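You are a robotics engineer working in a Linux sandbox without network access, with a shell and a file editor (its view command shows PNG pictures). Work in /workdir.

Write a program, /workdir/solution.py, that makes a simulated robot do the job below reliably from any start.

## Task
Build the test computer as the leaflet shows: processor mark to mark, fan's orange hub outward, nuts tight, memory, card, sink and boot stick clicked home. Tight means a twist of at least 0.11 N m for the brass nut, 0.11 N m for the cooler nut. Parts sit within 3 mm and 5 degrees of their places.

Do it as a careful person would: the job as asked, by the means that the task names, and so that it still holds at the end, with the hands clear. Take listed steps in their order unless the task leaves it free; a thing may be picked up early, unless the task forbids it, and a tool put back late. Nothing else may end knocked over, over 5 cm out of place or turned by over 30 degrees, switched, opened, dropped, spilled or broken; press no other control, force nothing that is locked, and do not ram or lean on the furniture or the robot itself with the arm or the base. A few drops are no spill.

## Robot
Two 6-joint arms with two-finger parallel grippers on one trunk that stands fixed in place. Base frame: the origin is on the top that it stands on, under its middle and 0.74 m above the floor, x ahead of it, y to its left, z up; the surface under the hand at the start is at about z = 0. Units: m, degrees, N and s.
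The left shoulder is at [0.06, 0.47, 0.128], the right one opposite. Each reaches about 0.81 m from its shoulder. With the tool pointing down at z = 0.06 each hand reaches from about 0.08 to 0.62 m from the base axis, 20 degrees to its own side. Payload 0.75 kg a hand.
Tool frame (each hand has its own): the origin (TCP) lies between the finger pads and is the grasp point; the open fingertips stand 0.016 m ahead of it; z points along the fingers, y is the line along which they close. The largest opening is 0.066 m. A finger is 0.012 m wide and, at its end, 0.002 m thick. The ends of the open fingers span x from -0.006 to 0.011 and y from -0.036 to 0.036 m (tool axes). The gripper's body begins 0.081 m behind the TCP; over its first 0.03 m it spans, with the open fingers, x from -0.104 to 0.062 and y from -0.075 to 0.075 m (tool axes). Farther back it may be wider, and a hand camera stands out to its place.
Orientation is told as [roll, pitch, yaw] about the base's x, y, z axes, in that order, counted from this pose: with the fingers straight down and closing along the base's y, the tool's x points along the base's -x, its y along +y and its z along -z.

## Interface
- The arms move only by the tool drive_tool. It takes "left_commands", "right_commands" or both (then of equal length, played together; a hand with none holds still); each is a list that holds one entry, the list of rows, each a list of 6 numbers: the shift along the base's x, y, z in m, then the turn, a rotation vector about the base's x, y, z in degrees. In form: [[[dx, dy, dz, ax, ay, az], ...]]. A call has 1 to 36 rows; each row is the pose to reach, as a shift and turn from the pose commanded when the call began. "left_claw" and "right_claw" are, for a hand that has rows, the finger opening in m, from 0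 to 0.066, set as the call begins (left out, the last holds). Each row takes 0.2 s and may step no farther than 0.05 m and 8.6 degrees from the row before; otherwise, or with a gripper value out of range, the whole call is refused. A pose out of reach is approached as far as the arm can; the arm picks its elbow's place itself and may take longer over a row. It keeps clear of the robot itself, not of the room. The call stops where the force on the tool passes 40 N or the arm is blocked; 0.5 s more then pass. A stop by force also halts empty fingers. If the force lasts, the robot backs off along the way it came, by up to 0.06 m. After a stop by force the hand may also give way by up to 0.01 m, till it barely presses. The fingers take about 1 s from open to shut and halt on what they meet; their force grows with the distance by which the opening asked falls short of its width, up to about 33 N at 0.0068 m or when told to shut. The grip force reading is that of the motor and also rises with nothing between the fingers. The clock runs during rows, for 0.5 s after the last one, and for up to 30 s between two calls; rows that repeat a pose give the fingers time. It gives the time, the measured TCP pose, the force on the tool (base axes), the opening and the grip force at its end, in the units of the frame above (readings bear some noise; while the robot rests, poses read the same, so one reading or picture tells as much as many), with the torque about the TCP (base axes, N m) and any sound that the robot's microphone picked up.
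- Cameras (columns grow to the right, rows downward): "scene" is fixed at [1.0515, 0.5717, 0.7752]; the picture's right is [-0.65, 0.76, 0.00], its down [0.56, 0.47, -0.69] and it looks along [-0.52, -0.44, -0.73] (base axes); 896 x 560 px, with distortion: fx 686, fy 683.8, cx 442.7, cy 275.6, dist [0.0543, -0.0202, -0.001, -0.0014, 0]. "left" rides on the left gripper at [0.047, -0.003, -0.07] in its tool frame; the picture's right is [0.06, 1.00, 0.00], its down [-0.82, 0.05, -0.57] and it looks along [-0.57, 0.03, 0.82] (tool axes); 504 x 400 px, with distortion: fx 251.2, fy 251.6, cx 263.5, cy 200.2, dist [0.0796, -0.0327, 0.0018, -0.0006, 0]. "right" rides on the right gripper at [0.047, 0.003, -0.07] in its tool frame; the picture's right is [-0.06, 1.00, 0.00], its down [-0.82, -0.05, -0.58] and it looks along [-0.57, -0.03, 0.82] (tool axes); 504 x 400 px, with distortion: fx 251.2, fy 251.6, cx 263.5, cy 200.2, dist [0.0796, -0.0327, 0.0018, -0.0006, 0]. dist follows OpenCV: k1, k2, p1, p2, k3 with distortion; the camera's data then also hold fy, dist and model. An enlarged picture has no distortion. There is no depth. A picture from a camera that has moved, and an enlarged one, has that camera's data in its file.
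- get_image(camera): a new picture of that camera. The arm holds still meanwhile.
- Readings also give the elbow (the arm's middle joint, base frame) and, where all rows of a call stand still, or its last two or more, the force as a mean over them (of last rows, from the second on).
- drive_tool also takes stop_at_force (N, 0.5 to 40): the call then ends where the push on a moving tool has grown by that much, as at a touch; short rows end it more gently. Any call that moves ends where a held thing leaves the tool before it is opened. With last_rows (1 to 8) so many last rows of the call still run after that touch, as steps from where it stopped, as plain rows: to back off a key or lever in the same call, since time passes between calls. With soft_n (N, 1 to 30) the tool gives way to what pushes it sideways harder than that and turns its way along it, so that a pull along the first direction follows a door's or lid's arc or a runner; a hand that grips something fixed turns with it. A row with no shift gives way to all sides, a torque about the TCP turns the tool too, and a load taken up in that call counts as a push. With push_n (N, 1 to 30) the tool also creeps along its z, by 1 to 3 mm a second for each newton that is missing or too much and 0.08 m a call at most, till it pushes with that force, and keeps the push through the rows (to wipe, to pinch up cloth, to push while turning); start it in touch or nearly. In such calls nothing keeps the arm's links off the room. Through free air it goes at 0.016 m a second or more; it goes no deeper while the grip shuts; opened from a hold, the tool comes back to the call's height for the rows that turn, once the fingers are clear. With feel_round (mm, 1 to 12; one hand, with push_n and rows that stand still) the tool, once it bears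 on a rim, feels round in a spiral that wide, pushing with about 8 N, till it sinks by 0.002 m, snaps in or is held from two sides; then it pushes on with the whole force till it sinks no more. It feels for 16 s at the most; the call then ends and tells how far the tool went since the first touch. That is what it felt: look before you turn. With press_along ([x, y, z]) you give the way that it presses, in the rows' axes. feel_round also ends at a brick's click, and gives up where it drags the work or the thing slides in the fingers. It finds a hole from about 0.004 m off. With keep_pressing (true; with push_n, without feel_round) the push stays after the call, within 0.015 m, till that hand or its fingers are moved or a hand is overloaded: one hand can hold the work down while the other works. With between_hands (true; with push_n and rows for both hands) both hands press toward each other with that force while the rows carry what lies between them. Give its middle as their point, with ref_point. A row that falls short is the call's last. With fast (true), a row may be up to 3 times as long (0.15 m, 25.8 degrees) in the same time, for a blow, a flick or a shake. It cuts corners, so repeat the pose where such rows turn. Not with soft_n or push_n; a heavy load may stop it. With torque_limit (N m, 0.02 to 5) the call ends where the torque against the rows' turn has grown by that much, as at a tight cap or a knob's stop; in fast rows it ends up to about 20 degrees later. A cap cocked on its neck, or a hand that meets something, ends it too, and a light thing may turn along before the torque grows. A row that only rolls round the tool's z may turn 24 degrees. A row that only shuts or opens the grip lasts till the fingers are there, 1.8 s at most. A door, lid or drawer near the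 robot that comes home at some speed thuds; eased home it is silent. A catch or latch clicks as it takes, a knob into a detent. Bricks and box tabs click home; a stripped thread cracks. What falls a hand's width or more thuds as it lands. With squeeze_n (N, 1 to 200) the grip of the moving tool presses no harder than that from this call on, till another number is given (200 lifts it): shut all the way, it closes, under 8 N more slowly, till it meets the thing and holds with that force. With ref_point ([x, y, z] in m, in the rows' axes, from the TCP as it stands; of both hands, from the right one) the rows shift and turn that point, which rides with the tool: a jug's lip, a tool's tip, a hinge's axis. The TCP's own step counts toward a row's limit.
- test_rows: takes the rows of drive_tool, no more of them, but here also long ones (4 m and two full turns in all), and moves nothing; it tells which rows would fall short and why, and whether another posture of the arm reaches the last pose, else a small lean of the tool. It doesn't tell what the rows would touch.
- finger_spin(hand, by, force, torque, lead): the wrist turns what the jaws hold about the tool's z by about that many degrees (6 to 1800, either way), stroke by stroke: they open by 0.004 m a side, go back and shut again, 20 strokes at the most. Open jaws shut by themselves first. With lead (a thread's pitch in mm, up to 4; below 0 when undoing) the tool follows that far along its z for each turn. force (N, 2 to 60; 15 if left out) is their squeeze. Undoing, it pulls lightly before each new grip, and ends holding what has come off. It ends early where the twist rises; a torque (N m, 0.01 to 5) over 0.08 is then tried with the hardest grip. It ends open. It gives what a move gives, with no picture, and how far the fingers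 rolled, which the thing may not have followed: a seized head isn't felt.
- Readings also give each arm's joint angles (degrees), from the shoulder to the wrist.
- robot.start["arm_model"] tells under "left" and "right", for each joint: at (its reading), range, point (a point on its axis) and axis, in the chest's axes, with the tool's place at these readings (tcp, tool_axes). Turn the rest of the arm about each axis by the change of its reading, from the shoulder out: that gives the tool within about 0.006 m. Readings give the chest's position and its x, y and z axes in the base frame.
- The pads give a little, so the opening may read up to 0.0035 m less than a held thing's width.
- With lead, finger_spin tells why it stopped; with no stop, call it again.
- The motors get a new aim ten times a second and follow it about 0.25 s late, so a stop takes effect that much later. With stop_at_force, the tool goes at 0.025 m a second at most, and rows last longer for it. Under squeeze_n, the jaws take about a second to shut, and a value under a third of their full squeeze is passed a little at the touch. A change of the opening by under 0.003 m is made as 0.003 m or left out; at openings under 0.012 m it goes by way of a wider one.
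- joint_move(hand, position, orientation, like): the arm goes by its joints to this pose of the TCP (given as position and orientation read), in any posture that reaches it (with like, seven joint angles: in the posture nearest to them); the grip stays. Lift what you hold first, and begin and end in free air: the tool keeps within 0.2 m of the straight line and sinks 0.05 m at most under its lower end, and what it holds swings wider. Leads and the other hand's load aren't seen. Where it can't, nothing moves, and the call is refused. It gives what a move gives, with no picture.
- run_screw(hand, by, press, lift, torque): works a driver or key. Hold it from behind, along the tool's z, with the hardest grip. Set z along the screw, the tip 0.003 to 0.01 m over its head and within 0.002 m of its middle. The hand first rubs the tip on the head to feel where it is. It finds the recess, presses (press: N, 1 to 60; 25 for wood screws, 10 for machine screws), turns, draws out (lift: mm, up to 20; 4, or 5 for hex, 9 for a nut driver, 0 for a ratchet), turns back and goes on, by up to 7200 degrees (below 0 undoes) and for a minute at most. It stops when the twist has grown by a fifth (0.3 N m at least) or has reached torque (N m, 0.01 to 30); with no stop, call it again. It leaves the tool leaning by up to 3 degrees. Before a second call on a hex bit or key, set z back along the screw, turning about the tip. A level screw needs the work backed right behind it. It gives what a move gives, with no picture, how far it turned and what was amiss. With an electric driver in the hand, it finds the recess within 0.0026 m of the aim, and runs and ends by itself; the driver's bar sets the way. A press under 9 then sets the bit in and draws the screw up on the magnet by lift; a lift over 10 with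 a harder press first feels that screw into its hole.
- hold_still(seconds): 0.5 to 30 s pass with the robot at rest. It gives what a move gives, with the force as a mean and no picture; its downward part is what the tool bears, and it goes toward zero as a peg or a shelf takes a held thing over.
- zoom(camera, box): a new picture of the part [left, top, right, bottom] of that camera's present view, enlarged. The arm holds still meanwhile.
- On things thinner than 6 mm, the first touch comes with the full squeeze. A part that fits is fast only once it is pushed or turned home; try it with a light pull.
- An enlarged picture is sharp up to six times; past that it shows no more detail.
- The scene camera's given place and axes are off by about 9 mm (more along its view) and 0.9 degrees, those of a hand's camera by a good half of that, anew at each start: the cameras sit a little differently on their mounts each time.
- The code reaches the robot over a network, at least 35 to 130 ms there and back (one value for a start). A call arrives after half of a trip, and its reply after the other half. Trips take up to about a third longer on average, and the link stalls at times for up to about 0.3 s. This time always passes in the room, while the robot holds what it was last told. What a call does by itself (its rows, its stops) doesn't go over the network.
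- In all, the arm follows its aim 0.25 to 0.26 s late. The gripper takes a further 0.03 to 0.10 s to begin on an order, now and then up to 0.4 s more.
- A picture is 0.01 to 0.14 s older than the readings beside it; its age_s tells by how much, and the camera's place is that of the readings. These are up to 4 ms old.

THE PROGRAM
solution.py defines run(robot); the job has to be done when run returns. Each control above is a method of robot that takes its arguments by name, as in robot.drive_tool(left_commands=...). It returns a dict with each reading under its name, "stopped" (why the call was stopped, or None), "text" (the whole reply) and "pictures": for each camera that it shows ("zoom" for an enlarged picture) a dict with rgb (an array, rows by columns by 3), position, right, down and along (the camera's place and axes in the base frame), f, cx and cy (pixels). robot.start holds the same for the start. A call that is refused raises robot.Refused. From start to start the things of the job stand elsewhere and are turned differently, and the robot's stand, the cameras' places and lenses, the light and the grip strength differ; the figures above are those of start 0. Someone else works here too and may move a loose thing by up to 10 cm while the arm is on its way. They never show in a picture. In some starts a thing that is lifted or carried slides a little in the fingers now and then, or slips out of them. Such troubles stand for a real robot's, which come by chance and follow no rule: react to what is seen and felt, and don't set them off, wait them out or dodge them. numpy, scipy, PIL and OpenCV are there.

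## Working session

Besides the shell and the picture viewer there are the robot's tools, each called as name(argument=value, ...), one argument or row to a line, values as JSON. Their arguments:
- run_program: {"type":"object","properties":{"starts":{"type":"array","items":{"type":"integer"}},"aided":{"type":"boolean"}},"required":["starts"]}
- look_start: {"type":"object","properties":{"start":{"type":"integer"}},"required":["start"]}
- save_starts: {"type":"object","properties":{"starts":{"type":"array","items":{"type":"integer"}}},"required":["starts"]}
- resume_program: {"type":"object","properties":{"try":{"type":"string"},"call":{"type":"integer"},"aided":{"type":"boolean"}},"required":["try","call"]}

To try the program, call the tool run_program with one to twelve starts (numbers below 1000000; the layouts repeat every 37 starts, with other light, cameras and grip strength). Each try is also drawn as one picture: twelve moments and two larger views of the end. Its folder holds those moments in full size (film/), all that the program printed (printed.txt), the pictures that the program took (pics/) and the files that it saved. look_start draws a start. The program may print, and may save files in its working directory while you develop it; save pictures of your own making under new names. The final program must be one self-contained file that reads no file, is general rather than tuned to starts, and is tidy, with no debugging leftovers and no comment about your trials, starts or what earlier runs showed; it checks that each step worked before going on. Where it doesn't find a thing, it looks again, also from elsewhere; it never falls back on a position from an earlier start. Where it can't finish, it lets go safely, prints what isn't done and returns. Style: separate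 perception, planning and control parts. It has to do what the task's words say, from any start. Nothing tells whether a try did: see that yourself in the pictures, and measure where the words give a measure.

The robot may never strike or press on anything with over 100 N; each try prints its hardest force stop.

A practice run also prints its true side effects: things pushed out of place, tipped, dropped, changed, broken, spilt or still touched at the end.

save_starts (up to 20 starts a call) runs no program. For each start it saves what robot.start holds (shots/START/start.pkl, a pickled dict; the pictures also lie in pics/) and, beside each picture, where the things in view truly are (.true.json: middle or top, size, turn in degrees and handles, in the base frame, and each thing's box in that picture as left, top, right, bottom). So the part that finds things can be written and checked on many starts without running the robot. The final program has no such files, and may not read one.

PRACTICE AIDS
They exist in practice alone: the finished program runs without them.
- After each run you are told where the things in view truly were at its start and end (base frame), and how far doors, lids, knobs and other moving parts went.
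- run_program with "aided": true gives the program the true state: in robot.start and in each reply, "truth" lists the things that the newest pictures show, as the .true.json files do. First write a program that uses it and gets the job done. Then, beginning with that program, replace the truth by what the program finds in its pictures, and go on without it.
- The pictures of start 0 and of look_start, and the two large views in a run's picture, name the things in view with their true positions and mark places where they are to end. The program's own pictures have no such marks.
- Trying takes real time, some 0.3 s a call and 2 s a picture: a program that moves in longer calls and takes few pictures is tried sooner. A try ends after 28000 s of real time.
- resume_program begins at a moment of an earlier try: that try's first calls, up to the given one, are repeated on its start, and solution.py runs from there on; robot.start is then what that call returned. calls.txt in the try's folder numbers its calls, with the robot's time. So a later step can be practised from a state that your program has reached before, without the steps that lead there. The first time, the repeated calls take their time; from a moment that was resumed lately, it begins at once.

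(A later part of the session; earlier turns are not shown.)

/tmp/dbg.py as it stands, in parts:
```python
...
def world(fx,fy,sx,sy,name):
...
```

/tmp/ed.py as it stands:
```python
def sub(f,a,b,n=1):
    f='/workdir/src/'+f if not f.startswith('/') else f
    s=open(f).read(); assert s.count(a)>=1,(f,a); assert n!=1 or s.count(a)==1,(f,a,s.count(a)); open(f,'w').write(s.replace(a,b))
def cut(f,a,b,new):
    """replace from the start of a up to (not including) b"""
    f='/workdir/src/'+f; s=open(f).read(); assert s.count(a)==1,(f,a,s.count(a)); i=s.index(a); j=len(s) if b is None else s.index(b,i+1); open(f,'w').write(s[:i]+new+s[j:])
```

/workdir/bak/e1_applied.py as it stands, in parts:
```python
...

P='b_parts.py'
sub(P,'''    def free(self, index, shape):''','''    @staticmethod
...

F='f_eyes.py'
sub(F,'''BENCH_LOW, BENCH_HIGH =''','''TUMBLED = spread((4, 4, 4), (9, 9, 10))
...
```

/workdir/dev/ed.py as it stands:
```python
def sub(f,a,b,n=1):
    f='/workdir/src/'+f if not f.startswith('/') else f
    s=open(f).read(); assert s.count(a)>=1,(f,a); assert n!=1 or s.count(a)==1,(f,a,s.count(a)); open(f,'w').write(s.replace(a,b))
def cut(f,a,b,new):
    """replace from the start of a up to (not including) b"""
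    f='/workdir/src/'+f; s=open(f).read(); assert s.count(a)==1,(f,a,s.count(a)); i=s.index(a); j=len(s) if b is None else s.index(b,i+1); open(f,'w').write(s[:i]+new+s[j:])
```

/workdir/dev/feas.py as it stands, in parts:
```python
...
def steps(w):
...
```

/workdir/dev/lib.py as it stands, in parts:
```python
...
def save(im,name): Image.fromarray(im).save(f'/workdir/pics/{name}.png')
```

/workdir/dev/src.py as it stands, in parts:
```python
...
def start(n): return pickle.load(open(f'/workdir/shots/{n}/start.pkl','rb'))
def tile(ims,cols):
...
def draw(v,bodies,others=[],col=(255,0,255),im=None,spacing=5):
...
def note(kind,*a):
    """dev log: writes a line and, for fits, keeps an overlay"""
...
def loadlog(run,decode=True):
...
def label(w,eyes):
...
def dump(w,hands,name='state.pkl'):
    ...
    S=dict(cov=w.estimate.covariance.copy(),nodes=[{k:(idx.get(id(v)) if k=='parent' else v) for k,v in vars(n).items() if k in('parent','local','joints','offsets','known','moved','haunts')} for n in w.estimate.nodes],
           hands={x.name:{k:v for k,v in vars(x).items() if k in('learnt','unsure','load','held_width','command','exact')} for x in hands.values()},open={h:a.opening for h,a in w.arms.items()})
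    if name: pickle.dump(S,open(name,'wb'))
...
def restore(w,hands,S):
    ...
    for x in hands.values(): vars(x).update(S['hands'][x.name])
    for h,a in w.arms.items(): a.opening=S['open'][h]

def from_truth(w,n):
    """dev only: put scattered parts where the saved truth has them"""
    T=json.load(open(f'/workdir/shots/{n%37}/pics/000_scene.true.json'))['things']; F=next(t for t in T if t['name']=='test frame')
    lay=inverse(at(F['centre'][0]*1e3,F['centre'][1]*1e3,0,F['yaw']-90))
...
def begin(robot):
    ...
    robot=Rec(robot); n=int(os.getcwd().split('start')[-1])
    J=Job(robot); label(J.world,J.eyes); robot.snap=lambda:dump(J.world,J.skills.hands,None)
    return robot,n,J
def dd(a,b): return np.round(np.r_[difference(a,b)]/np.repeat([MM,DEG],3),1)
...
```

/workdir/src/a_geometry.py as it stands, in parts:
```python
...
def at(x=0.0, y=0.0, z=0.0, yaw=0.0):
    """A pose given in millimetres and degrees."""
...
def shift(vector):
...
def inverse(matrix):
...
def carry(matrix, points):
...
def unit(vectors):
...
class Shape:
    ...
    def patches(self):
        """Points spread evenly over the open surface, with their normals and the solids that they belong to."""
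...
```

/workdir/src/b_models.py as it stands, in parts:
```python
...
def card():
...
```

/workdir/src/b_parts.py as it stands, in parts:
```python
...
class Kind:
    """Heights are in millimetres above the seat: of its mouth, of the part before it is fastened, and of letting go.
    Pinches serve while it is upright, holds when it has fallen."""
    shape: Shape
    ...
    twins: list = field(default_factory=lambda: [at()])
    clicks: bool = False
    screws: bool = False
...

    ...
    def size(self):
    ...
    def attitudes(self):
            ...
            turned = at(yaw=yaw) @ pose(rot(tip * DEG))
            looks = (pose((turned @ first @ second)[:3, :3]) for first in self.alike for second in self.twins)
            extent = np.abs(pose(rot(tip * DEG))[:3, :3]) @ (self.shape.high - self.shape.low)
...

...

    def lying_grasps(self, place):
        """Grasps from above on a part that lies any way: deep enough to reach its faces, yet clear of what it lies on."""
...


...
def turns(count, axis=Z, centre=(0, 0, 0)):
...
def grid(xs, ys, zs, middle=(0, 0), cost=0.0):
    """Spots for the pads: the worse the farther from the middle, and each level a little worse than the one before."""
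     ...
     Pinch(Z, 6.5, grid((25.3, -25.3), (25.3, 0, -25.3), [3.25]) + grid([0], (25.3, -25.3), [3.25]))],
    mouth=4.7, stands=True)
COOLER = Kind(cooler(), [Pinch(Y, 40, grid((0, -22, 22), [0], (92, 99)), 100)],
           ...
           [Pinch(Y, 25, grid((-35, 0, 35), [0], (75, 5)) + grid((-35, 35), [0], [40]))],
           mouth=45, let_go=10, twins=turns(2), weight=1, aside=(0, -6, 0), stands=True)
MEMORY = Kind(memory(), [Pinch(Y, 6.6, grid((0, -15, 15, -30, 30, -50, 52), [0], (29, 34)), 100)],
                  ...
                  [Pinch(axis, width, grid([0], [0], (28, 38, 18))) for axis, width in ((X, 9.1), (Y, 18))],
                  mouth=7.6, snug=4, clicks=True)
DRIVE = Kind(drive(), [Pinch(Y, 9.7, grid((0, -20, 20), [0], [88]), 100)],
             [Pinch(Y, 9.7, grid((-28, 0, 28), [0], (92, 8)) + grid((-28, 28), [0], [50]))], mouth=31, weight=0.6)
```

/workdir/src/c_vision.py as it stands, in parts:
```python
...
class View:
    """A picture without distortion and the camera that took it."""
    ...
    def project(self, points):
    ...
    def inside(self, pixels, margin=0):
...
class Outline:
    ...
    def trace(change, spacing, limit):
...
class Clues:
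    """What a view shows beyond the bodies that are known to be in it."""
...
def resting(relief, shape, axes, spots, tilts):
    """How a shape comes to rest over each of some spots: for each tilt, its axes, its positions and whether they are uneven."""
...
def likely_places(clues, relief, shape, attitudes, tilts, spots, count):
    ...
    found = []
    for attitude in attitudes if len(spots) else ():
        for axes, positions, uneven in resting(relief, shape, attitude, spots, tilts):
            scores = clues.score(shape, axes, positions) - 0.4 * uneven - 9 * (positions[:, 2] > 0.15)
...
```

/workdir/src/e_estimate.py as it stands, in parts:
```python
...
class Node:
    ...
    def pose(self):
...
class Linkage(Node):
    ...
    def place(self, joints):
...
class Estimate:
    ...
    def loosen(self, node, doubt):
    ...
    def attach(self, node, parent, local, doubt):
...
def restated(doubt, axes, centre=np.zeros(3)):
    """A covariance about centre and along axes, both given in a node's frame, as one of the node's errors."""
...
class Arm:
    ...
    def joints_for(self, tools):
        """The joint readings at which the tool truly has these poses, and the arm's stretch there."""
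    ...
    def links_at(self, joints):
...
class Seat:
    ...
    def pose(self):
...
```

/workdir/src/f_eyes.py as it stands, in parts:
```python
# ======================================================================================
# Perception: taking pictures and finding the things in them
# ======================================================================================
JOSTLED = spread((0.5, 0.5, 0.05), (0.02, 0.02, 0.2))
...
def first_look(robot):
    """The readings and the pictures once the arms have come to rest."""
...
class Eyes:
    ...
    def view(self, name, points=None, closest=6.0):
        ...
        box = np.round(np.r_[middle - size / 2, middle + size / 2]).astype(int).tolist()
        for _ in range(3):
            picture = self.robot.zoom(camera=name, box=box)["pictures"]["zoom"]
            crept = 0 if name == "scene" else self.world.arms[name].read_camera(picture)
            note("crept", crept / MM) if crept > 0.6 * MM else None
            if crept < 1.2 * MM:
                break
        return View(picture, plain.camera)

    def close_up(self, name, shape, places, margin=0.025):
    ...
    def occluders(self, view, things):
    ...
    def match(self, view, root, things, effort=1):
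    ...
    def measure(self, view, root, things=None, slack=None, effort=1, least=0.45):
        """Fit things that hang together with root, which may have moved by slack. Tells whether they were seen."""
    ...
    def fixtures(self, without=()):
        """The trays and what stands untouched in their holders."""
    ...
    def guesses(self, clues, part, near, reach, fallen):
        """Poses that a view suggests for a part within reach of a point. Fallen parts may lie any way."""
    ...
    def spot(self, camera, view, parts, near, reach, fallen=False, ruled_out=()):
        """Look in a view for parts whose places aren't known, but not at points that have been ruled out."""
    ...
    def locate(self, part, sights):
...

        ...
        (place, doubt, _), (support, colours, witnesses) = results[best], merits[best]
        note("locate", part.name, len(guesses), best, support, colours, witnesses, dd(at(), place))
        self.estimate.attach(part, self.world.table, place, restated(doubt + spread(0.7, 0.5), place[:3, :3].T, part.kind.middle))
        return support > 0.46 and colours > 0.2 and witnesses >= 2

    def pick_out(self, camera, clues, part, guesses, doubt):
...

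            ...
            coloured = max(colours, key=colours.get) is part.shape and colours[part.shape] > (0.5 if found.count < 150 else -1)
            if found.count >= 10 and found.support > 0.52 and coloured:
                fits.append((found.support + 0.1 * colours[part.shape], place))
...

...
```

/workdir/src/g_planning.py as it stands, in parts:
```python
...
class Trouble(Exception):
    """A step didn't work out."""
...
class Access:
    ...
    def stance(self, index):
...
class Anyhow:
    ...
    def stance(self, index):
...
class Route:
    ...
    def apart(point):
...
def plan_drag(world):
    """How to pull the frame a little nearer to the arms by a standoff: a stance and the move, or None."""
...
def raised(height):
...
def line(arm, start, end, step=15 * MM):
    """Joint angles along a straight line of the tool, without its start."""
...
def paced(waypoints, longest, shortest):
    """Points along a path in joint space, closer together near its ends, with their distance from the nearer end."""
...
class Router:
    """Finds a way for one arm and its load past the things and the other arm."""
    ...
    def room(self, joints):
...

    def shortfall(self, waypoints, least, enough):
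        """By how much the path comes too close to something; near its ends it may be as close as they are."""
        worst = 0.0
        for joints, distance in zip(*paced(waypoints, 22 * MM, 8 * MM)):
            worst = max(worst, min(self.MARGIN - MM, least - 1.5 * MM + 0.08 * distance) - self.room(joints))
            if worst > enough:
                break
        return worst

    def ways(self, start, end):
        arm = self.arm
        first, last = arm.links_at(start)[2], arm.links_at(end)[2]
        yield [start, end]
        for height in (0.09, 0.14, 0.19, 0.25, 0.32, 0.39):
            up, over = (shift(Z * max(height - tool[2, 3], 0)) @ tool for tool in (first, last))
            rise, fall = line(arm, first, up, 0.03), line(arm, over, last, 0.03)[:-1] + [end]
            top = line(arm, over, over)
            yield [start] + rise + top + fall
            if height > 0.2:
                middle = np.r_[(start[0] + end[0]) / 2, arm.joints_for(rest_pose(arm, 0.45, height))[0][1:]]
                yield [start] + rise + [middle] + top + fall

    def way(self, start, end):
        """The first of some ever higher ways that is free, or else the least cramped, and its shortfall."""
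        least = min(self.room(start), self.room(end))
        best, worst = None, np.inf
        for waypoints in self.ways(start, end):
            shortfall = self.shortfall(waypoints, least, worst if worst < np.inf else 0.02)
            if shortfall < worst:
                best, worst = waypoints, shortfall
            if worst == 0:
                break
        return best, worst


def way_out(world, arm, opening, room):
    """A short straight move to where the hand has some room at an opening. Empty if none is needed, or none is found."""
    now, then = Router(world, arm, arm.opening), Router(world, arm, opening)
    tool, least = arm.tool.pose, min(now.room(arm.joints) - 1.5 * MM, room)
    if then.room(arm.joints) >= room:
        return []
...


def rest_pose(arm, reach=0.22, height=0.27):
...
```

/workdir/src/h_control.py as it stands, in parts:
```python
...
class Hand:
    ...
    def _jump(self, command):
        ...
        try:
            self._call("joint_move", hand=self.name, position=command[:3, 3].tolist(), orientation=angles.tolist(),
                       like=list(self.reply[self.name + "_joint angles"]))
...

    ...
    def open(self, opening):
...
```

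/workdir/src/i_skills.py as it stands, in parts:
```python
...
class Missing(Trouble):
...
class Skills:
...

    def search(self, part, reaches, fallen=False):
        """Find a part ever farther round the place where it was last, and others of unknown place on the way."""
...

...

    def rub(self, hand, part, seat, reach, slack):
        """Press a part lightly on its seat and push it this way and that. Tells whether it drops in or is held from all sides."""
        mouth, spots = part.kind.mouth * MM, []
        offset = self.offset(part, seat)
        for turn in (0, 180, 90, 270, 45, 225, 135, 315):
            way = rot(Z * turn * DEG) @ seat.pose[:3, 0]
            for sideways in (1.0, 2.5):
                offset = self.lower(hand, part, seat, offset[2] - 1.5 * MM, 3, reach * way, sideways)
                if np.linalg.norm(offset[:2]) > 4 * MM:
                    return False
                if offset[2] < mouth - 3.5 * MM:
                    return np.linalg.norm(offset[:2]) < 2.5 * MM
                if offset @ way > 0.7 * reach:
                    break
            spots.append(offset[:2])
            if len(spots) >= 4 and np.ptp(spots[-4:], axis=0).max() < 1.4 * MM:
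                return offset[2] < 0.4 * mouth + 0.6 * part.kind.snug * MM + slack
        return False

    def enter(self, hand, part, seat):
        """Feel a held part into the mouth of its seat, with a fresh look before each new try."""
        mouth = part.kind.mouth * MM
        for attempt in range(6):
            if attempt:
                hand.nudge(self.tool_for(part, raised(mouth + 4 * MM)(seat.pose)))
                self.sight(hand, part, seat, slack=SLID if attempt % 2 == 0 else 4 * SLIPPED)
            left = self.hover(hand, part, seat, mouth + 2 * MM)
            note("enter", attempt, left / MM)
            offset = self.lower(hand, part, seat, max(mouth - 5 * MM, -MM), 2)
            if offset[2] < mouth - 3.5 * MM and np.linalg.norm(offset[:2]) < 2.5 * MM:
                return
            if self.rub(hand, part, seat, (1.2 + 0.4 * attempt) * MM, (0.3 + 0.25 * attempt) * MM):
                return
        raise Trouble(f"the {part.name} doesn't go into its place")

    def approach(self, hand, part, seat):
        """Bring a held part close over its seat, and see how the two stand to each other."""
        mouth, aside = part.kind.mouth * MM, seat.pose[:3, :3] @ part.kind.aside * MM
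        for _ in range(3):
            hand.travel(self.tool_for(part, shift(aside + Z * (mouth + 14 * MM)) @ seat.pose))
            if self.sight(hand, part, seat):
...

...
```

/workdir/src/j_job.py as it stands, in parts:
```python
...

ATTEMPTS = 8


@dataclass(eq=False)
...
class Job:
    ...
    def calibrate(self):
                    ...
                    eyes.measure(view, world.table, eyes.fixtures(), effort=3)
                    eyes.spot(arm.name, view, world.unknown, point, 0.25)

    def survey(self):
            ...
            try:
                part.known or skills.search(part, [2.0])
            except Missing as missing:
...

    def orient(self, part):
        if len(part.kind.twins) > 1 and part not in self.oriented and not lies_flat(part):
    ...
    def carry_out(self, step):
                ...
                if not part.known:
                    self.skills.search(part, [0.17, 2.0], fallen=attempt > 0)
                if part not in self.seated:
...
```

```bash
cd /workdir; cat > /tmp/e7.py <<'E'
from ed import *
cut('g_planning.py','    def shortfall(self, waypoints','def way_out(','''    def shortfall(self, waypoints, least, enough):
        """By how much a path is more cramped than it should be, which near its ends is as much as they are.
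        Infinite if it touches something, or falls short by more than enough."""
        worst = 0.0
        for joints, distance in zip(*paced(waypoints, 22 * MM, 8 * MM)):
            wanted = min(self.MARGIN - MM, least - 1.5 * MM + 0.08 * distance)
            short = wanted - self.room(joints)
            if short > min(enough, 2 * MM + 0.6 * max(wanted, 0)):
                return np.inf
            worst = max(worst, short)
        return worst

    def arch(self, start, end, height, outward=False):
        """Straight up to a height, over to the other end, perhaps with the hand held out in between, and straight down."""
        arm = self.arm
        first, last = arm.links_at(start)[2], arm.links_at(end)[2]
        up, over = (shift(Z * max(height - tool[2, 3], 0)) @ tool for tool in (first, last))
        middle = [np.r_[(start[0] + end[0]) / 2, arm.joints_for(rest_pose(arm, 0.45, height))[0][1:]]] if outward else []
        return [start] + line(arm, first, up, 0.03) + middle + line(arm, over, over) + line(arm, over, last, 0.03)[:-1] + [end]

    def ways(self, start, end, lowest):
        if not lowest:
            yield [start, end]
        for height, outward in product((0.09, 0.14, 0.19, 0.25, 0.32, 0.39), (False, True)):
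            if height >= max(lowest, 0.2 * outward):
                yield self.arch(start, end, height, outward)

    def detours(self, start, end):
        """Ways that leave one end, or both, at a slant."""
        random = np.random.default_rng(0)

        def slant(joints):
            tool, way = self.arm.links_at(joints)[2], unit(random.normal(size=3) + 0.7 * Z)
            return [joints] + line(self.arm, tool, shift(way * random.uniform(0.03, 0.13)) @ tool, 0.03)

        for count in range(120):
            out, back = slant(start) if count % 3 != 1 else [start], slant(end) if count % 3 else [end]
            yield out[:-1] + self.arch(out[-1], back[-1], random.uniform(0.2, 0.42), random.random() < 0.5) + back[-2::-1]

    def way(self, start, end, lowest=0.0):
        """The first of some ever higher ways that is free, or else the least cramped, without its start."""
        least = min(self.room(start), self.room(end))
        best, worst = None, self.MARGIN
        for ways, ample in ((self.ways(start, end, lowest), 0), (self.detours(start, end), 4 * MM)):
            for waypoints in ways:
                shortfall = self.shortfall(waypoints, least, worst)
                if shortfall < worst:
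                    best, worst = waypoints, shortfall
                if worst <= ample:
                    break
            if worst <= 6 * MM:
                break
        if best is None:
            raise Trouble(f"no free way for the {self.arm.name} arm")
        note("travel", self.arm.name, len(best), worst / MM) if worst > 0 else None
        return best[1:]


''')
sub('h_control.py','''        for _ in range(3):
            router = Router(self.world, self.arm, max(self.arm.opening, claw or 0))
            waypoints, shortfall = router.way(self.arm.joints, self.arm.joints_for(target)[0])
            if shortfall > router.MARGIN:
                raise Trouble(f"no free way for the {self.name} arm")
            note("travel", self.name, len(waypoints), shortfall / MM) if shortfall > 0 else None
            done = self.follow(waypoints[1:], claw)
''','''        for lowest in (0, 0.25, 0.39):
            router = Router(self.world, self.arm, max(self.arm.opening, claw or 0))
            done = self.follow(router.way(self.arm.joints, self.arm.joints_for(target)[0], lowest), claw)
''')
cut('i_skills.py','    def rub(self','    def approach(','''    def rub(self, hand, part, seat, reach, slack):
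        """Press a part lightly on its seat and push it this way and that. Tells whether it gets into the seat's mouth:
        if it sinks, rests low, or is held from all sides."""
        mouth, snug = part.kind.mouth * MM, part.kind.snug * MM
        offset, spots = self.offset(part, seat), []
        first = offset[2]
        for turn in (0, 180, 90, 270, 45, 225, 135, 315):
            way = rot(Z * turn * DEG) @ seat.pose[:3, 0]
            for sideways in (1.0, 2.5):
                offset = self.lower(hand, part, seat, offset[2] - 1.5 * MM, 3, reach * way, sideways)
                depth = (mouth - offset[2] + slack) / (mouth - snug)
                if np.linalg.norm(offset[:2]) > 4 * MM:
                    return False
                if offset[2] < mouth - 3.5 * MM or depth > 0.3 and first - offset[2] > 0.6 * (mouth - snug):
                    return np.linalg.norm(offset[:2]) < 2.8 * MM
                if depth > 0.58 or offset @ way > 0.7 * reach:
                    break
            spots.append(offset[:2])
            if len(spots) >= 4 and depth > (0.35 if np.ptp(spots[-4:], axis=0).max() < 0.9 * reach else 0.58):
                return True
        return False

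    def enter(self, hand, part, seat):
        """Feel a held part into the mouth of its seat, with a fresh look before each new try."""
        mouth = part.kind.mouth * MM
        for attempt in range(5):
            if attempt:
                hand.nudge(self.tool_for(part, raised(mouth + 4 * MM)(seat.pose)))
                self.estimate.loosen(self.world.frame, 16 * JOSTLED)
                self.sight(hand, part, seat, slack=SLID if attempt % 2 == 0 else 4 * SLIPPED)
            left = self.hover(hand, part, seat, mouth + 2 * MM)
            note("enter", attempt, left / MM)
            offset = self.lower(hand, part, seat, max(mouth - 5 * MM, -MM), 2)
            if offset[2] < mouth - 3.5 * MM and np.linalg.norm(offset[:2]) < 2.5 * MM:
                return
            if self.rub(hand, part, seat, (1.3 + 0.35 * attempt) * MM, 0.2 * attempt * MM):
                return
        raise Trouble(f"the {part.name} doesn't go into its place")

''')
sub('f_eyes.py','''        return support > 0.46 and colours > 0.2 and witnesses >= 2''','''        return support + 0.06 * np.clip(colours, 0, 1) > 0.52 and colours > -0.7 and witnesses >= 2''')
sub('f_eyes.py','''            if found.count >= 10 and found.support > 0.52 and coloured:''','''            in_view = clues.view.inside(clues.view.project(carry(place, part.shape.corners))[0]).mean() > 0.7
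            if found.count >= 10 and found.support > 0.52 and coloured and in_view:''')
cut('i_skills.py','    def search(self','    def orient(','''    def search(self, part, rounds):
        """Find a part in rounds of (reach from its last place, whether it may have fallen), and others on the way."""
        near, last, ruled_out = part.middle * [1, 1, 0], part.pose, []
        for reach, fallen in rounds:
            for camera, view in self.views(near, reach):
                self.eyes.measure(view, self.world.table, self.eyes.fixtures(), effort=2)
                sought = [part] if fallen else [each for each in self.world.unknown if each.kind.stands or each is part]
                self.eyes.spot(camera, view, sought, near, reach, fallen, ruled_out)
                if part.known and (not fallen or self.examine(part)):
                    return
                if part.known:
                    ruled_out.append(part.middle)
                    part.known, part.local = False, last
        raise Missing(f"the {part.name} isn't found")

''')
sub('j_job.py','''eyes.spot(arm.name, view, world.unknown, point, 0.25)''','''eyes.spot(arm.name, view, [part for part in world.unknown if part.kind.stands], point, 0.25)''')
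sub('j_job.py','''part.known or skills.search(part, [2.0])''','''part.known or skills.search(part, [STANDING] if part.kind.stands else [NEARBY, ANYWHERE])''')
sub('j_job.py','''self.skills.search(part, [0.17, 2.0], fallen=attempt > 0)''','''self.skills.search(part, [NEARBY, ANYWHERE] if part.haunts else [STANDING, ANYWHERE])''')
sub('j_job.py','''ATTEMPTS = 8
''','''ATTEMPTS = 8
NEARBY, STANDING, ANYWHERE = (0.17, True), (2.0, False), (2.0, True)
''')
sub('/workdir/dev/src.py',"J=Job(robot); label","J=Job(robot,first_look(robot)); label")
sub('/workdir/dev/src.py',"open={h:a.opening for h,a in w.arms.items()})","open={h:a.opening for h,a in w.arms.items()},mount={h:a.mount for h,a in w.arms.items()})")
sub('/workdir/dev/src.py',"a.opening=S['open'][h]","a.opening=S['open'][h]; a.mount=S.get('mount',{}).get(h,a.mount)")
open('/workdir/dev/src.py','a').write('''
def offline(run,i=None,decode=False):
    """dev: a Job in the state of a logged zoom call"""
    L=loadlog(run,decode) if isinstance(run,str) else run
    class R: start=L[0][2]
    J=Job(R,R.start); label(J.world,J.eyes)
    if i is not None:
        while L[i][2].get('snap') is None: i+=1
        restore(J.world,J.skills.hands,L[i][2]['snap'])
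    return L,J,J.world
def logged_view(L,w,i):
    n,k,r=L[i]; p=dict(r['pictures']['zoom'])
    if p['rgb'].ndim<3: p['rgb']=cv2.imdecode(p['rgb'],1)
    return View(p,w.scene if k['camera']=='scene' else w.arms[k['camera']].camera)
''')
E
./py /tmp/e7.py; grep -n "View(" src/*.py dev/src.py | cut -c1-120; cat > /tmp/h4.py <<'E'
from src import *
import cProfile,pstats,tracemalloc,resource
print('base RSS',resource.getrusage(0).ru_maxrss//1024)
L,J,w=offline('015_start42',160)
print(repr(L[6][2]['pictures']['zoom']['position'].tolist()),L[6][2]['pictures']['zoom']['right'].tolist())
for i in range(158,171): print(i,L[i][0],L[i][1].get('camera'),L[i][2].get('t'),end='; ')
i=161
while L[i][0]!='zoom': i+=1
i+=1
restore(w,J.skills.hands,L[i][2]['snap']); v=logged_view(L,w,i); part=w.fan; print(i,part.known)
def f():
    clues=Clues(v,J.eyes.occluders(v,[]))
    g,d=J.eyes.guesses(clues,part,part.middle*[1,1,0],.17,True); print(len(g))
p=cProfile.Profile(); p.runcall(f); pstats.Stats(p).sort_stats('cumtime').print_stats(12)
print('RSS',resource.getrusage(0).ru_maxrss//1024)
E
./py /tmp/h4.py | cut -c1-150 | grep -v '^$'
```

```text
src/f_eyes.py:25:        self.plain = {name: View(start["pictures"][name], camera) for name, camera in cameras.items()}
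src/f_eyes.py:43:        return View(picture, plain.camera)
dev/src.py:142:    return View(p,w.scene if k['camera']=='scene' else w.arms[k['camera']].camera)
base RSS 86
[1.0154, 0.2723, 1.5218] [-0.2102, 0.9776, 0.0]
158 zoom scene None; 159 drive_tool None 255.7; 160 drive_tool None 256.8; 161 zoom scene None; 162 drive_tool None 265.5; 163 joint_move None 266.3; Traceback (most recent call last):
  File "/tmp/h4.py", line 10, in <module>
    restore(w,J.skills.hands,L[i][2]['snap']); v=logged_view(L,w,i); part=w.fan; print(i,part.known)
    ~~~~~~~^^^^^^^^^^^^^^^^^^^^^^^^^^^^^^^^^^
  File "/workdir/dev/src.py", line 79, in restore
    w.estimate.covariance=S['cov'].copy()
                          ~^^^^^^^
TypeError: 'NoneType' object is not subscriptable
```

```bash
cd /workdir; cat > /tmp/h4.py <<'E'
from src import *
import cProfile,pstats,resource
L,J,w=offline('015_start42',161)
i=161; v=logged_view(L,w,i); part=w.fan; print(i,part.known)
def f():
    clues=Clues(v,J.eyes.occluders(v,[]))
    g,d=J.eyes.guesses(clues,part,part.middle*[1,1,0],.17,True); print(len(g))
    for x in g[:10]:
        J.estimate.attach(part,w.table,x,restated(d,x[:3,:3].T,part.kind.middle)); F=J.eyes.match(v,part,[part],2); print(dd(at(),x),round(F.support,2))
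p=cProfile.Profile(); p.runcall(f); pstats.Stats(p).sort_stats('cumtime').print_stats(12)
print('RSS',resource.getrusage(0).ru_maxrss//1024)
for p in w.parts: print(p.name,len(p.kind.attitudes),len(p.shape.patches[0]),end='; ')
E
./py /tmp/h4.py | cut -c1-350 | grep -v '^$'; sed -n '/def patches/,/^def gap/p' src/a_geometry.py
```

```text
161 False
15
[-186.   256.    80.   173.9   46.6    0. ] 0.74
[-220.6  236.    40.   -23.5   87.8   23.5] 0.75
[-186.  256.    0.    0.    0.   30.] 0.62
[-151.4  276.    40.   110.4   29.6 -110.4] 0.76
[-150.  256.   14.    0.    0.   15.] 0.73
[-224.6  266.4   40.    11.8   89.4  -11.8] 0.33
[-141.3  264.7   87.1  -65.6 -158.3   25.1] 0.27
[-260.6  233.6   40.   -11.8   89.4   11.8] 0.49
[-150.   268.    90.1  180.     0.     0. ] 0.75
[-139.7  223.6   41.4 -105.8   47.3  124.7] 0.29
         968878 function calls (966383 primitive calls) in 6.961 seconds
   Ordered by: cumulative time
   List reduced from 358 to 12 due to restriction <12>
   ncalls  tottime  percall  cumtime  percall filename:lineno(function)
        1    0.000    0.000    6.961    6.961 /tmp/h4.py:5(f)
        1    0.001    0.001    3.721    3.721 /workdir/src/f_eyes.py:125(guesses)
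        1    0.024    0.024    3.701    3.701 /workdir/src/c_vision.py:503(likely_places)
     1017    1.139    0.001    3.059    0.003 /workdir/src/c_vision.py:486(resting)
       10    0.000    0.000    2.923    0.292 /workdir/src/f_eyes.py:56(match)
       10    0.002    0.000    2.857    0.286 /workdir/src/c_vision.py:344(fit)
     2377    0.982    0.000    1.713    0.001 /workdir/src/c_vision.py:481(under)
       30    0.021    0.001    1.385    0.046 /workdir/src/c_vision.py:279(search)
       69    0.024    0.000    1.340    0.019 /workdir/src/c_vision.py:315(polish)
      169    0.653    0.004    1.307    0.008 /workdir/src/c_vision.py:83(cast)
      168    0.002    0.000    1.223    0.007 /workdir/src/c_vision.py:225(<lambda>)
      168    0.049    0.000    1.221    0.007 /workdir/src/c_vision.py:139(outline)
RSS 223
main board 48 150; brass nut 26 150; brass nut 26 150; brass nut 26 150; cooler nut 26 150; cooler nut 26 150; coin cell 2 150; chipset sink 72 150; processor 12 150; contact frame 48 150; tower cooler 144 150; fan 72 150; memory stick 24 150; memory stick 24 150; video card 96 150; boot stick 96 150; slim drive 48 150; slim drive 48 150; 
    def patches(self):
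        """Points spread evenly over the open surface, with their normals and the solids that they belong to."""
        hulls = [ConvexHull(solid.corners * MM) for solid in self.solids]
        triangles = np.concatenate([hull.points[hull.simplices] for hull in hulls])
        normals = np.concatenate([hull.equations[:, :3] for hull in hulls])
        owners = ranges(np.array([len(hull.simplices) for hull in hulls]))[0]
        areas = np.linalg.norm(np.cross(*(triangles[:, 1:] - triangles[:, :1]).transpose(1, 0, 2)), axis=1)
        random = np.random.default_rng(0)
        chosen = random.choice(len(areas), 3000, p=areas / areas.sum())
        points = np.einsum("ij,ijk->ik", random.dirichlet(np.ones(3), len(chosen)), triangles[chosen])
        outside = (points + 0.02 * MM * normals[chosen]) @ self.planes[:, :3].T + self.planes[:, 3]
        bare = np.flatnonzero(np.maximum.reduceat(outside, self.first_plane, axis=1).min(axis=1) > 0)[:150]
        return points[bare], normals[chosen[bare]], owners[chosen[bare]]


def gap(points, bodies, reach):
```

```bash
cd /workdir; cat > /tmp/e8.py <<'E'
from ed import *
sub('b_parts.py','''    Pinches serve while it is upright, holds when it has fallen."""''','''    Pinches serve while it is upright, holds when it has fallen. Of the turns that leave its outline as it is,
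    alike ones give other ways to sit in the seat, twins differ in colour, and the same ones can't be told apart."""''')
sub('b_parts.py','''    clicks: bool = False''','''    same: list = field(default_factory=lambda: [at()])
    clicks: bool = False''')
sub('b_parts.py','''            looks = (pose((turned @ first @ second)[:3, :3]) for first in self.alike for second in self.twins)''',
'''            looks = (pose((turned @ a @ b @ c)[:3, :3]) for a, b, c in product(self.alike, self.twins, self.same))''')
sub('b_parts.py','''    def lying_grasps(self''','''    def righted(self, place):
        """The most upright of the poses that can't be told from a given one."""
        return max((place @ turn for turn in self.same), key=lambda each: 10 * each[2, 2] + np.trace(each))

    def lying_grasps(self''')
sub('b_parts.py','''    mouth=4.7, stands=True)''','''    mouth=4.7, same=[a @ b for a, b in product(turns(4), turns(2, X, (0, 0, 3.25)))], stands=True)''')
sub('b_parts.py','''mouth=45, let_go=10, twins=turns(2), weight=1,''','''mouth=45, let_go=10, twins=turns(2), same=turns(4, Y, (0, 0, 40)), weight=1,''')
sub('b_parts.py','''mouth=7.6, snug=4, clicks=True)''','''mouth=7.6, snug=4, same=turns(2), clicks=True)''')
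sub('b_parts.py','''grid((-28, 28), [0], [50]))], mouth=31, weight=0.6)''','''grid((-28, 28), [0], [50]))],
             mouth=31, same=turns(2), weight=0.6)''')
sub('f_eyes.py','''        note("locate", part''','''        place = part.kind.righted(place)
        note("locate", part''')
sub('c_vision.py','''    for attitude in attitudes if len(spots) else ():
        for axes, positions, uneven in resting(relief, shape, attitude, spots, tilts):''','''    for attitude, first in product(attitudes, range(0, len(spots), 1000)):
        for axes, positions, uneven in resting(relief, shape, attitude, spots[first:first + 1000], tilts):''')
E
./py /tmp/e8.py; cat /tmp/g1.py; cat /tmp/g4.py | head -40
```

```text
import sys; sys.path.insert(0,'/workdir/dev')
from feas import *
def setup(fx,fy,sx,sy,upto):
    w=World(start(0)); w.stand.local=at(-fx,-fy); w.frame.local=at(sx,sy)
    for th,p in zip(w.brass_nuts+w.cooler_nuts+[w.sink],[at(145,y,4) for y in (222,259,296,333,370)]+[at(90,300,4)]): th.local=p; th.known=True
    for name,th,seat in steps(w):
        if name==upto: return w,th,seat
        th.parent,th.local=seat.base,seat.local
def diag(*a):
    w,part,seat=setup(*a); kind=part.kind; obstacles=w.bodies(w.family(part))
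    out=[]
    for arm in w.arms.values():
        L=Access(arm,kind,kind.grasps,[seat.pose@t for t in kind.alike],[raised(kind.let_go*MM),raised((kind.mouth+10)*MM)],obstacles,LEAVING)
        T=takings(w,part,kind.grasps,obstacles)[arm.side<0]
        for nm,A in(('take',T),('leave',L)):
            try: s=best_stance([A]); out.append(f'{arm.name} {nm} {A.least.min():.0f}/{s.cost:.0f}@{lean(s):.0f}')
            except Trouble: out.append(f'{arm.name} {nm} {A.least.min():.0f}/none')
    P=parking_places(w,part,obstacles); print(a,out,len(P),sorted({tuple(np.round((inverse(w.frame.pose)@p)[:3,3]/MM).astype(int).tolist()) for p in P}))
if __name__=='__main__':
    diag(500,40,-34,-13,'cooler'); diag(497,-20,-34,-13,'cf'); diag(497,-20,-34,-13,'cn-'); diag(497,-20,-31,17,'cn-')
import sys; sys.path.insert(0,'/tmp')
from g3 import *
for a in sys.argv[1:]:
    fx,fy,sx,sy,yaw=map(int,a.split(',')); table(fx,fy,at(sx,sy,0,yaw),['board','nutA','nutB','sink','cf','cooler','cn+','cn-','fan'])
    w=World(start(0)); w.stand.local=at(-fx,-fy); d=plan_drag(w); print('   drag',d and (d[0].arm.name,round(d[0].cost),d[1]/MM))
```

```bash
cd /workdir; cat > dev/dry.py <<'E'
"""kinematic dry run of the whole job: perfect arms, no pictures"""
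import src,resource
from src import *
def dry(n,upto=18,quiet=True,prep=None,first=0):
    S=start(n)
    class R: start=S
    J=Job(R,S); w=J.world; sk=J.skills
    T=json.load(open(f'/workdir/shots/{n%37}/pics/000_scene.true.json'))['things']; F=next(t for t in T if t['name']=='test frame')
    w.stand.local=inverse(at(F['centre'][0]*1e3,F['centre'][1]*1e3,0,F['yaw']-90))
    from_truth(w,n)
    for p in w.parts: p.known=True
    msgs=[]
    def note_(kind,*a):
        if kind in('ROUTE','travel','STROKE','TROUBLE','SWING'): msgs.append((kind,)+a)
    src.note=note_
    def put(h,j,claw=None):
        h.arm.linkage.place(np.array(j))
        if claw is not None: h.arm.opening=claw if claw>0 else getattr(h,'want',0)
        return True
    Hand.follow=lambda h,wp,claw=None,**k: put(h,wp[-1],claw)
    Hand.nudge=lambda h,t,*a,**k: put(h,h.arm.joints_for(t)[0])
    Hand.play=lambda h,c,claw=None,**k: put(h,h.arm.joints,claw)
    Hand._jump=lambda h,c: True
    Hand.haul=lambda h,t: h.nudge(t)
    Hand.heard_click=True
    if not hasattr(Skills,'grip0'): Skills.grip0=Skills.grip
    def grip(s,hand,part,stance): hand.want=stance.width; Skills.grip0(s,hand,part,stance); hand.want=0
    Skills.grip=grip
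    def stroke(s,hand,nut,stance,angle,late): put(hand,hand.arm.joints_for(s.arc(nut,stance,angle))[0][-1],stance.width); return 0.3*late
    Skills.stroke=stroke
    Skills.examine=lambda s,p:True
    E=J.eyes; E.inspect=lambda *a,**k:(True,True); E.confirm=E.measure=E.tell_apart=E.find_frame=E.view=lambda *a,**k:True
    for a in w.arms.values(): sk.rest(a)
    d=plan_drag(w)
    if d: sk.drag_frame(*d)
    out=[]
    for i,step in enumerate(J.steps[:upto]):
        if i<first:
            p=next(p for p in step.parts if p not in J.seated); p.parent,p.local=step.seat.base,step.seat.local; J.seated[p]=step.seat; continue
        if prep and i==first: prep(J)
        t=time.process_time(); msgs.clear()
        try: J.carry_out(step)
        except Trouble as e: msgs.append(('FAIL',str(e)))
        r='+'.join(''.join(f'{a}{c}' for a,c,_ in m[2])+('a' if m[3] else '') for m in msgs if m[0]=='ROUTE')
        tr=[round(m[3]) for m in msgs if m[0]=='travel' and m[3]>2]
        out.append(f'{i}:{r} {time.process_time()-t:.0f}s'+(f' T{tr}' if tr else '')+''.join(f' !!{m[1]}' for m in msgs if m[0] in('TROUBLE','FAIL'))[:150])
    return J,out
if __name__=='__main__':
    for n in map(int,sys.argv[1:]):
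        J,out=dry(n); print(n,' | '.join(out),'RSS',resource.getrusage(0).ru_maxrss//1024,flush=True)
E
(./py dev/dry.py 0 5 > /tmp/d0.txt 2>&1 &) ; ./py dev/dry.py 6 2 > /tmp/d1.txt 2>&1; sleep 5; cat /tmp/d0.txt /tmp/d1.txt | cut -c1-900
```

```text
brass nut on the post: no room for the hand
Traceback (most recent call last):
  File "/workdir/dev/dry.py", line 50, in <module>
    J,out=dry(n); print(n,' | '.join(out),'RSS',resource.getrusage(0).ru_maxrss//1024,flush=True)
          ~~~^^^
  File "/workdir/dev/dry.py", line 42, in dry
    try: J.carry_out(step)
         ~~~~~~~~~~~^^^^^^
  File "/workdir/src/j_job.py", line 197, in carry_out
    self.skills.search(part, [NEARBY, ANYWHERE] if part.haunts else [STANDING, ANYWHERE])
    ~~~~~~~~~~~~~~~~~~^^^^^^^^^^^^^^^^^^^^^^^^^^^^^^^^^^^^^^^^^^^^^^^^^^^^^^^^^^^^^^^^^^^
  File "/workdir/src/i_skills.py", line 103, in search
    self.eyes.spot(camera, view, sought, near, reach, fallen, ruled_out)
    ~~~~~~~~~~~~~~^^^^^^^^^^^^^^^^^^^^^^^^^^^^^^^^^^^^^^^^^^^^^^^^^^^^^^
  File "/workdir/src/f_eyes.py", line 138, in spot
    clues = parts and Clues(view, self.occluders(view, []))
                                  ~~~~~~~~~~~~~~^^^^^^^^^^
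  File "/workdir/src/f_eyes.py", line 52, in occluders
    own = view.camera is arm.camera
          ^^^^^^^^^^^
AttributeError: 'bool' object has no attribute 'camera'
```

```bash
cd /workdir; cat > /tmp/e9.py <<'E'
from ed import *
sub('/workdir/dev/dry.py',"    for p in w.parts: p.known=True\n","""    for p in w.parts:
        if p.local[2,3]==0 and abs(p.local[0,3]-.06)<1e-6:
            p.local=next(at(x,y,4) for x,y in[(145,222),(145,259),(145,296),(145,333),(145,370),(90,300),(110,420)] if all(np.linalg.norm(q.local[:2,3]-np.array([x,y])*MM)>.025 for q in w.parts if q is not p))
        p.known=True
    def search(s,p,r): raise Missing('search')
    Skills.search=search
""")
E
./py /tmp/e9.py; (./py dev/dry.py 0 5 > /tmp/d0.txt 2>&1 &) ; ./py dev/dry.py 6 2 > /tmp/d1.txt 2>&1; sleep 15; cat /tmp/d0.txt /tmp/d1.txt | cut -c1-900
```

```text
0 0:r6r7 1s | 1:l5l6r4r2+r5r2 52s | 2:l2l5 2s | 3:l7l1r1r6a 1s | 4:l11l10 9s | 5:l2l4r6r4+r6r4 7s | 6:l3l6r7r5+r7r5 34s | 7:l4l3r2r12a 2s T[6] | 8:l5l3 4s | 9:l8l15r3r3+r4r3 37s | 10:l1l2r6r5+r6r5 1s T[5, 4] | 11:l7l2r2r4a 2s | 12:l7l2r2r4a 2s | 13:r2r4 0s T[4] | 14:l3l2 0s | 15:l4l1r1r5a 1s | 16:l2l3 0s | 17:l1l2 0s RSS 205
^^^^^
  File "/workdir/src/j_job.py", line 197, in carry_out
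    self.skills.search(part, [NEARBY, ANYWHERE] if part.haunts else [STANDING, ANYWHERE])
    ~~~~~~~~~~~~~~~~~~^^^^^^^^^^^^^^^^^^^^^^^^^^^^^^^^^^^^^^^^^^^^^^^^^^^^^^^^^^^^^^^^^^^
  File "/workdir/src/i_skills.py", line 103, in search
    self.eyes.spot(camera, view, sought, near, reach, fallen, ruled_out)
    ~~~~~~~~~~~~~~^^^^^^^^^^^^^^^^^^^^^^^^^^^^^^^^^^^^^^^^^^^^^^^^^^^^^^
  File "/workdir/src/f_eyes.py", line 138, in spot
    clues = parts and Clues(view, self.occluders(view, []))
                                  ~~~~~~~~~~~~~~^^^^^^^^^^
  File "/workdir/src/f_eyes.py", line 52, in occluders
    own = view.camera is arm.camera
          ^^^^^^^^^^^
AttributeError: 'bool' object has no attribute 'camera'
6 0:r2r9 1s T[5] | 1:l3l3r4r3+r5r3 42s | 2:l4l6 2s | 3:l5l1r1r4a 0s | 4:l6l1r1r5a 6s | 5:l3l7r5r3+r5r3 5s | 6:l7l1r1r16a 44s | 7:l3l4r2r3+r2r3 1s | 8:l4l4 3s | 9:l13l13r2r2+r3r2 32s | 10:l1l4r3r3+r3r3 2s T[5] | 11:l6l2r2r4a 2s | 12:l5l2r2r3a 1s | 13:r1r3 0s T[4] | 14:l3l2 0s | 15:l4l1r1r3a 2s | 16:l2l4 0s | 17:l1l3 0s RSS 205
2 0:r1r3 0s | 1:l3l4 6s | 2:l1l2 1s | 3:l1l4 0s | 4:l2l3 0s | 5:l1l3 0s | 6:l2l8 1s | 7:l4l5 0s | 8:l1l2 2s | 9:l2l2r2r3+r2r3 11s | 10:l1l3r4r3+r4r3 5s T[4, 3] | 11:l2l1r1r4a 1s | 12:l3l1r1r3a 1s | 13:r2r3 1s T[4] | 14:l2l1 0s | 15:l3l1r1r3a 2s | 16:l1l2 0s | 17:l1l1 0s RSS 205
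```

```bash
cd /workdir; ./lg 015_start51 | sed -n '/===== 13/,$p' | grep -v TEXT | cut -c1-190; echo; ./lg 015_start38 | sed -n '/===== 13/,/===== 14/p' | grep -v TEXT | cut -c1-190
```

```text
[133 193] ===== 13 video card
video card: no room for the hand
[133 193] TROUBLE Trouble('no room for the hand')
[151 269] locate video card 2 0 0.25 -0.41 0 [ 248.6 -474.4 109.5 -177.8 2.6 17.9]
[162 326] locate video card 22 0 0.65 0.9 2 [-151.9 -396.4 30.2 -126.4 1. 127. ]
[162 326] SWING right 3.62 [-151.9 -396.4 30.2 -126.4 1. 127. ] [-150. -286.6 80.5 68.7 -70.2 -70.2] [ 0.01 0.71 -0.71] [-0.01 -0.17 -0.98]
[173 380] swung [-1.28 -0.91 0.16] [ 0.6 -0.2 1.2] 2.0
[181 390] locate video card 14 0 0.7 0.2 3 [-150.3 -271.9 78.8 68.1 -70.2 -69.7]
video card: the video card doesn't stand
[181 390] TROUBLE Missing("the video card doesn't stand")
[190 457] locate video card 15 3 0.7 0.34 3 [-150.6 -272.3 79.1 68.7 -69.9 -69.9]
[190 457] ROUTE video card [('r', 18, 105), ('r', 3, 15)] False
video card: no free way for the right arm
[190 457] TROUBLE Trouble('no free way for the right arm')
[198 526] STOPPED stopped in row 31 (right hand): the force on the tool passed its limit at 47 N (the readings are from after the stop); the commanded pose is now the mea
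[200 528] STOPPED stopped in row 4 (right hand): the force on the tool passed its limit at 56 N (the readings are from after the stop); the commanded pose is now the meas
[202 530] STOPPED stopped in row 4 (right hand): the force on the tool passed its limit at 60 N (the readings are from after the stop); the commanded pose is now the meas
video card: the right arm is blocked
[203 531] TROUBLE Trouble('the right arm is blocked')
[211 572] STOPPED stopped in row 31 (right hand): the force on the tool passed its limit at 61 N (the readings are from after the stop); the commanded pose is now the mea
[213 575] STOPPED stopped in row 4 (right hand): the force on the tool passed its limit at 55 N (the readings are from after the stop); the commanded pose is now the meas
[215 577] STOPPED stopped in row 4 (right hand): the force on the tool passed its limit at 46 N (the readings are from after the stop); the commanded pose is now the meas
video card: the right arm is blocked
[216 578] TROUBLE Trouble('the right arm is blocked')
[225 619] locate video card 11 1 0.75 0.34 3 [-150.6 -272. 79.9 68.8 -69.9 -69.9]
[225 619] ROUTE video card [('r', 3, 8), ('r', 3, 8), ('r', 14, 90), ('r', 4, 0)] False
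[233 664] grip video card 30.5 30.8 33.2
[237 665] taken [ 0.2 1.11 -7.4 ] 30.5 [ 0.1 -0. -2.9 -0.7 -1.1 0.2]
[251 682] ROUTE video card [('r', 13, 90), ('r', 4, 0)] False
video card: the video card isn't where it was
[255 693] TROUBLE Missing("the video card isn't where it was")
[266 742] locate video card 10 0 0.76 -0.05 3 [ -25.8 -304.6 77.4 72.6 1.7 -1.8]
[274 782] locate video card 10 9 0.3 -0.45 1 [ -32.7 -331.4 71.9 66.2 4.1 -5.3]
[275 806] TIME UP
time up
[275 806] RSS 449 cpu 601.22

[131 177] ===== 13 video card
video card: no room for the hand
[131 177] TROUBLE Trouble('no room for the hand')
[141 204] locate video card 2 1 0.35 -0.87 1 [ 228.1 -487.3 114.1 179.7 0.1 -0.4]
[151 233] locate video card 3 1 0.22 -0.75 1 [ 222.8 -483.3 109.6 177. -0.8 7.1]
[165 305] locate video card 13 4 0.47 0.46 2 [-226.2 -350.9 28.2 -1.1 80.6 0.8]
[165 305] SWING right 4.39 [-226.2 -350.9 28.2 -1.1 80.6 0.8] [-224.1 -451.2 88.4 72.9 63.2 63.2] [ 0.16 -0. -0.99] [ 0.15 0.64 -0.76]
[176 355] swung [-0.36 -0.32 -0.66] [ 4.82 -2.57 1.1 ] 0.0
[184 363] locate video card 4 2 0.35 0.21 1 [-226.5 -349.4 28.1 -5.2 80.4 1.1]
video card: the video card doesn't stand
[184 363] TROUBLE Missing("the video card doesn't stand")
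[193 418] locate video card 17 6 0.46 0.31 1 [-115. -332.1 46.4 137. 1.1 -116.2]
[201 472] locate video card 19 4 0.55 0.33 2 [-115. -332.8 46.4 136.6 1.1 -115.9]
[201 472] SWING right 3.98 [-115. -332.8 46.4 136.6 1.1 -115.9] [-117.3 -214. 87.1 73.9 -61.5 -61.5] [ 0.12 0.61 -0.78] [ 0.13 -0.03 -0.99]
[212 524] swung [-0.66 0.36 0.22] [ 3.69 1.32 -0.6 ] 1.8
[220 534] locate video card 5 0 0.6 0.16 3 [-124.6 -188.3 97.9 84.9 -60.4 -46.5]
video card: the video card doesn't stand
[220 534] TROUBLE Missing("the video card doesn't stand")
[229 586] locate video card 7 0 0.59 0.26 3 [-126.7 -190.5 94.4 83.2 -60.9 -45.9]
[229 586] ROUTE video card [('r', 7, 9), ('r', 3, 68), ('l', 3, 68), ('l', 4, 23)] True
[236 620] grip video card 30.3 30.8 33.0
[238 622] taken [-0.8 -0.21 -6.4 ] 30.3 [-0.5 0.9 1.7 -0.1 0.2 -0.4]
[247 637] meet 0.97 [ 0.1 0.6 -1.3] [ 0.6 -0.4 -0.6]
[249 639] meet 0.88 [-5.15 9.57 -3.2 ] [ 0.6 -0.4 -0.6]
[250 640] grip video card 30.3 30.8 32.7
[254 644] passed [ 0.2 0.2 0. -0. 0. 0.1]
[266 663] enter 0 0.61
[284 678] enter 1 0.47
[299 691] ===== 14 brass nut on the post
```

```bash
cd /workdir; sed -n '/\[237 665\]/,/\[256 /p' runs/015_start51/log.txt | grep -v guess | cut -c1-150 | head -24; cat > /tmp/h5.py <<'E'
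from src import *
ims=[]
L,J,w=offline('015_start51',252)
zs=[i for i in range(240,266) if L[i][0]=='zoom']; print([(i,L[i][1]['camera']) for i in zs])
for i in zs[:1]+zs[1:3]+zs[-1:]:
    restore(w,J.skills.hands,L[i][2]['snap']); v=logged_view(L,w,i); ims.append(cv2.resize(draw(v,[w.card.body]),(504,396 if v.size[0]<600 else 315)))
L,J,w=offline('015_start38',202)
zs=[i for i in range(194,203) if L[i][0]=='zoom']; print([(i,L[i][1]['camera']) for i in zs])
P=L[[i for i in range(202,215) if L[i][0]=='zoom'][0]][2]['snap']['nodes'][w.estimate.nodes.index(w.card)]['local']
for i in zs[-2:]:
    restore(w,J.skills.hands,L[i][2]['snap']); v=logged_view(L,w,i); ims.append(cv2.resize(draw(v,[(w.card.shape,P)],spacing=9),(504,396 if v.size[0]<600 else 315)))
save(tile(ims,3),'t')
E
./py /tmp/h5.py
```

```text
[237 665]    #146 scene video card: ok s=0.61 n=226 z=0.6 [-0.7 -0.3  1.6] [ 0.7 -0.5 -0.3]
[237 665] taken [ 0.2   1.11 -7.4 ] 30.5 [ 0.1 -0.  -2.9 -0.7 -1.1  0.2]
[238 671]    TEXT stops so far: 6, the hardest at 61 N
[239 671]    #147 right trays: ok s=0.51 n=132 z=1.6 [-0.   1.4 -0.4] [0.1 0.  0.1]
[239 671]    #148 right video card: NO s=0.29 n=347 z=2.7 [ 0.1 -1.5  0.4] [ 1.2  0.4 -0.3]
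[240 671]    #149 right video card: NO s=0.34 n=338 z=2.5 [ 0.3 -1.9  0.1] [ 0.5  0.5 -0.3]
[241 671]    #150 right video card: NO s=0.35 n=338 z=1.4 [ 0.4 -4.1 -0.3] [-2.2  0.7 -0.4]
[242 671]    #151 scene video card: ok s=0.81 n=415 z=1.0 [ 0.2 -2.8 -1.7] [-0.6 -0.7  0.2]
[242 671] sight [1 0] [ 0.4 -3.8 11.8 -0.9 -0.8 -0.1]
[243 674]    TEXT stops so far: 6, the hardest at 61 N
[244 675]    TEXT stops so far: 6, the hardest at 61 N
[245 676]    TEXT stops so far: 6, the hardest at 61 N
[246 677]    TEXT stops so far: 6, the hardest at 61 N
[246 677] lower -0.5 1.5 [0. 0.] 0.0 [ 1.3 -3.  12.  -0.1 -1.2 -0.5] [-7.09 -4.43 26.6 ]
[247 678]    TEXT stops so far: 6, the hardest at 61 N
[247 678] lower -0.5 1.5 [0. 0.] 0.0 [ 1.7 -1.7 11.8 -0.  -1.6 -0.1] [-5.19 -3.13 26.5 ]
[248 678]    TEXT stops so far: 6, the hardest at 61 N
[248 678] lower -0.5 1.5 [0. 0.] 0.0 [ 1.8 -1.7 12.4  0.4 -1.5 -0.1] [-12.79  -3.23  21.7 ]
[249 679]    TEXT stops so far: 6, the hardest at 61 N
[250 680]    TEXT stops so far: 6, the hardest at 61 N
[251 682]    TEXT stops so far: 6, the hardest at 61 N
[251 682] ROUTE video card [('r', 13, 90), ('r', 4, 0)] False
[251 682] travel right 19 0.92
[252 690]    TEXT stops so far: 6, the hardest at 61 N
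[(240, 'right'), (241, 'right'), (242, 'scene'), (254, 'right'), (255, 'right'), (258, 'scene'), (260, 'scene'), (261, 'scene'), (262, 'scene'), (264, 'right')]
[(195, 'right'), (196, 'right'), (197, 'scene'), (199, 'right'), (201, 'right')]
```

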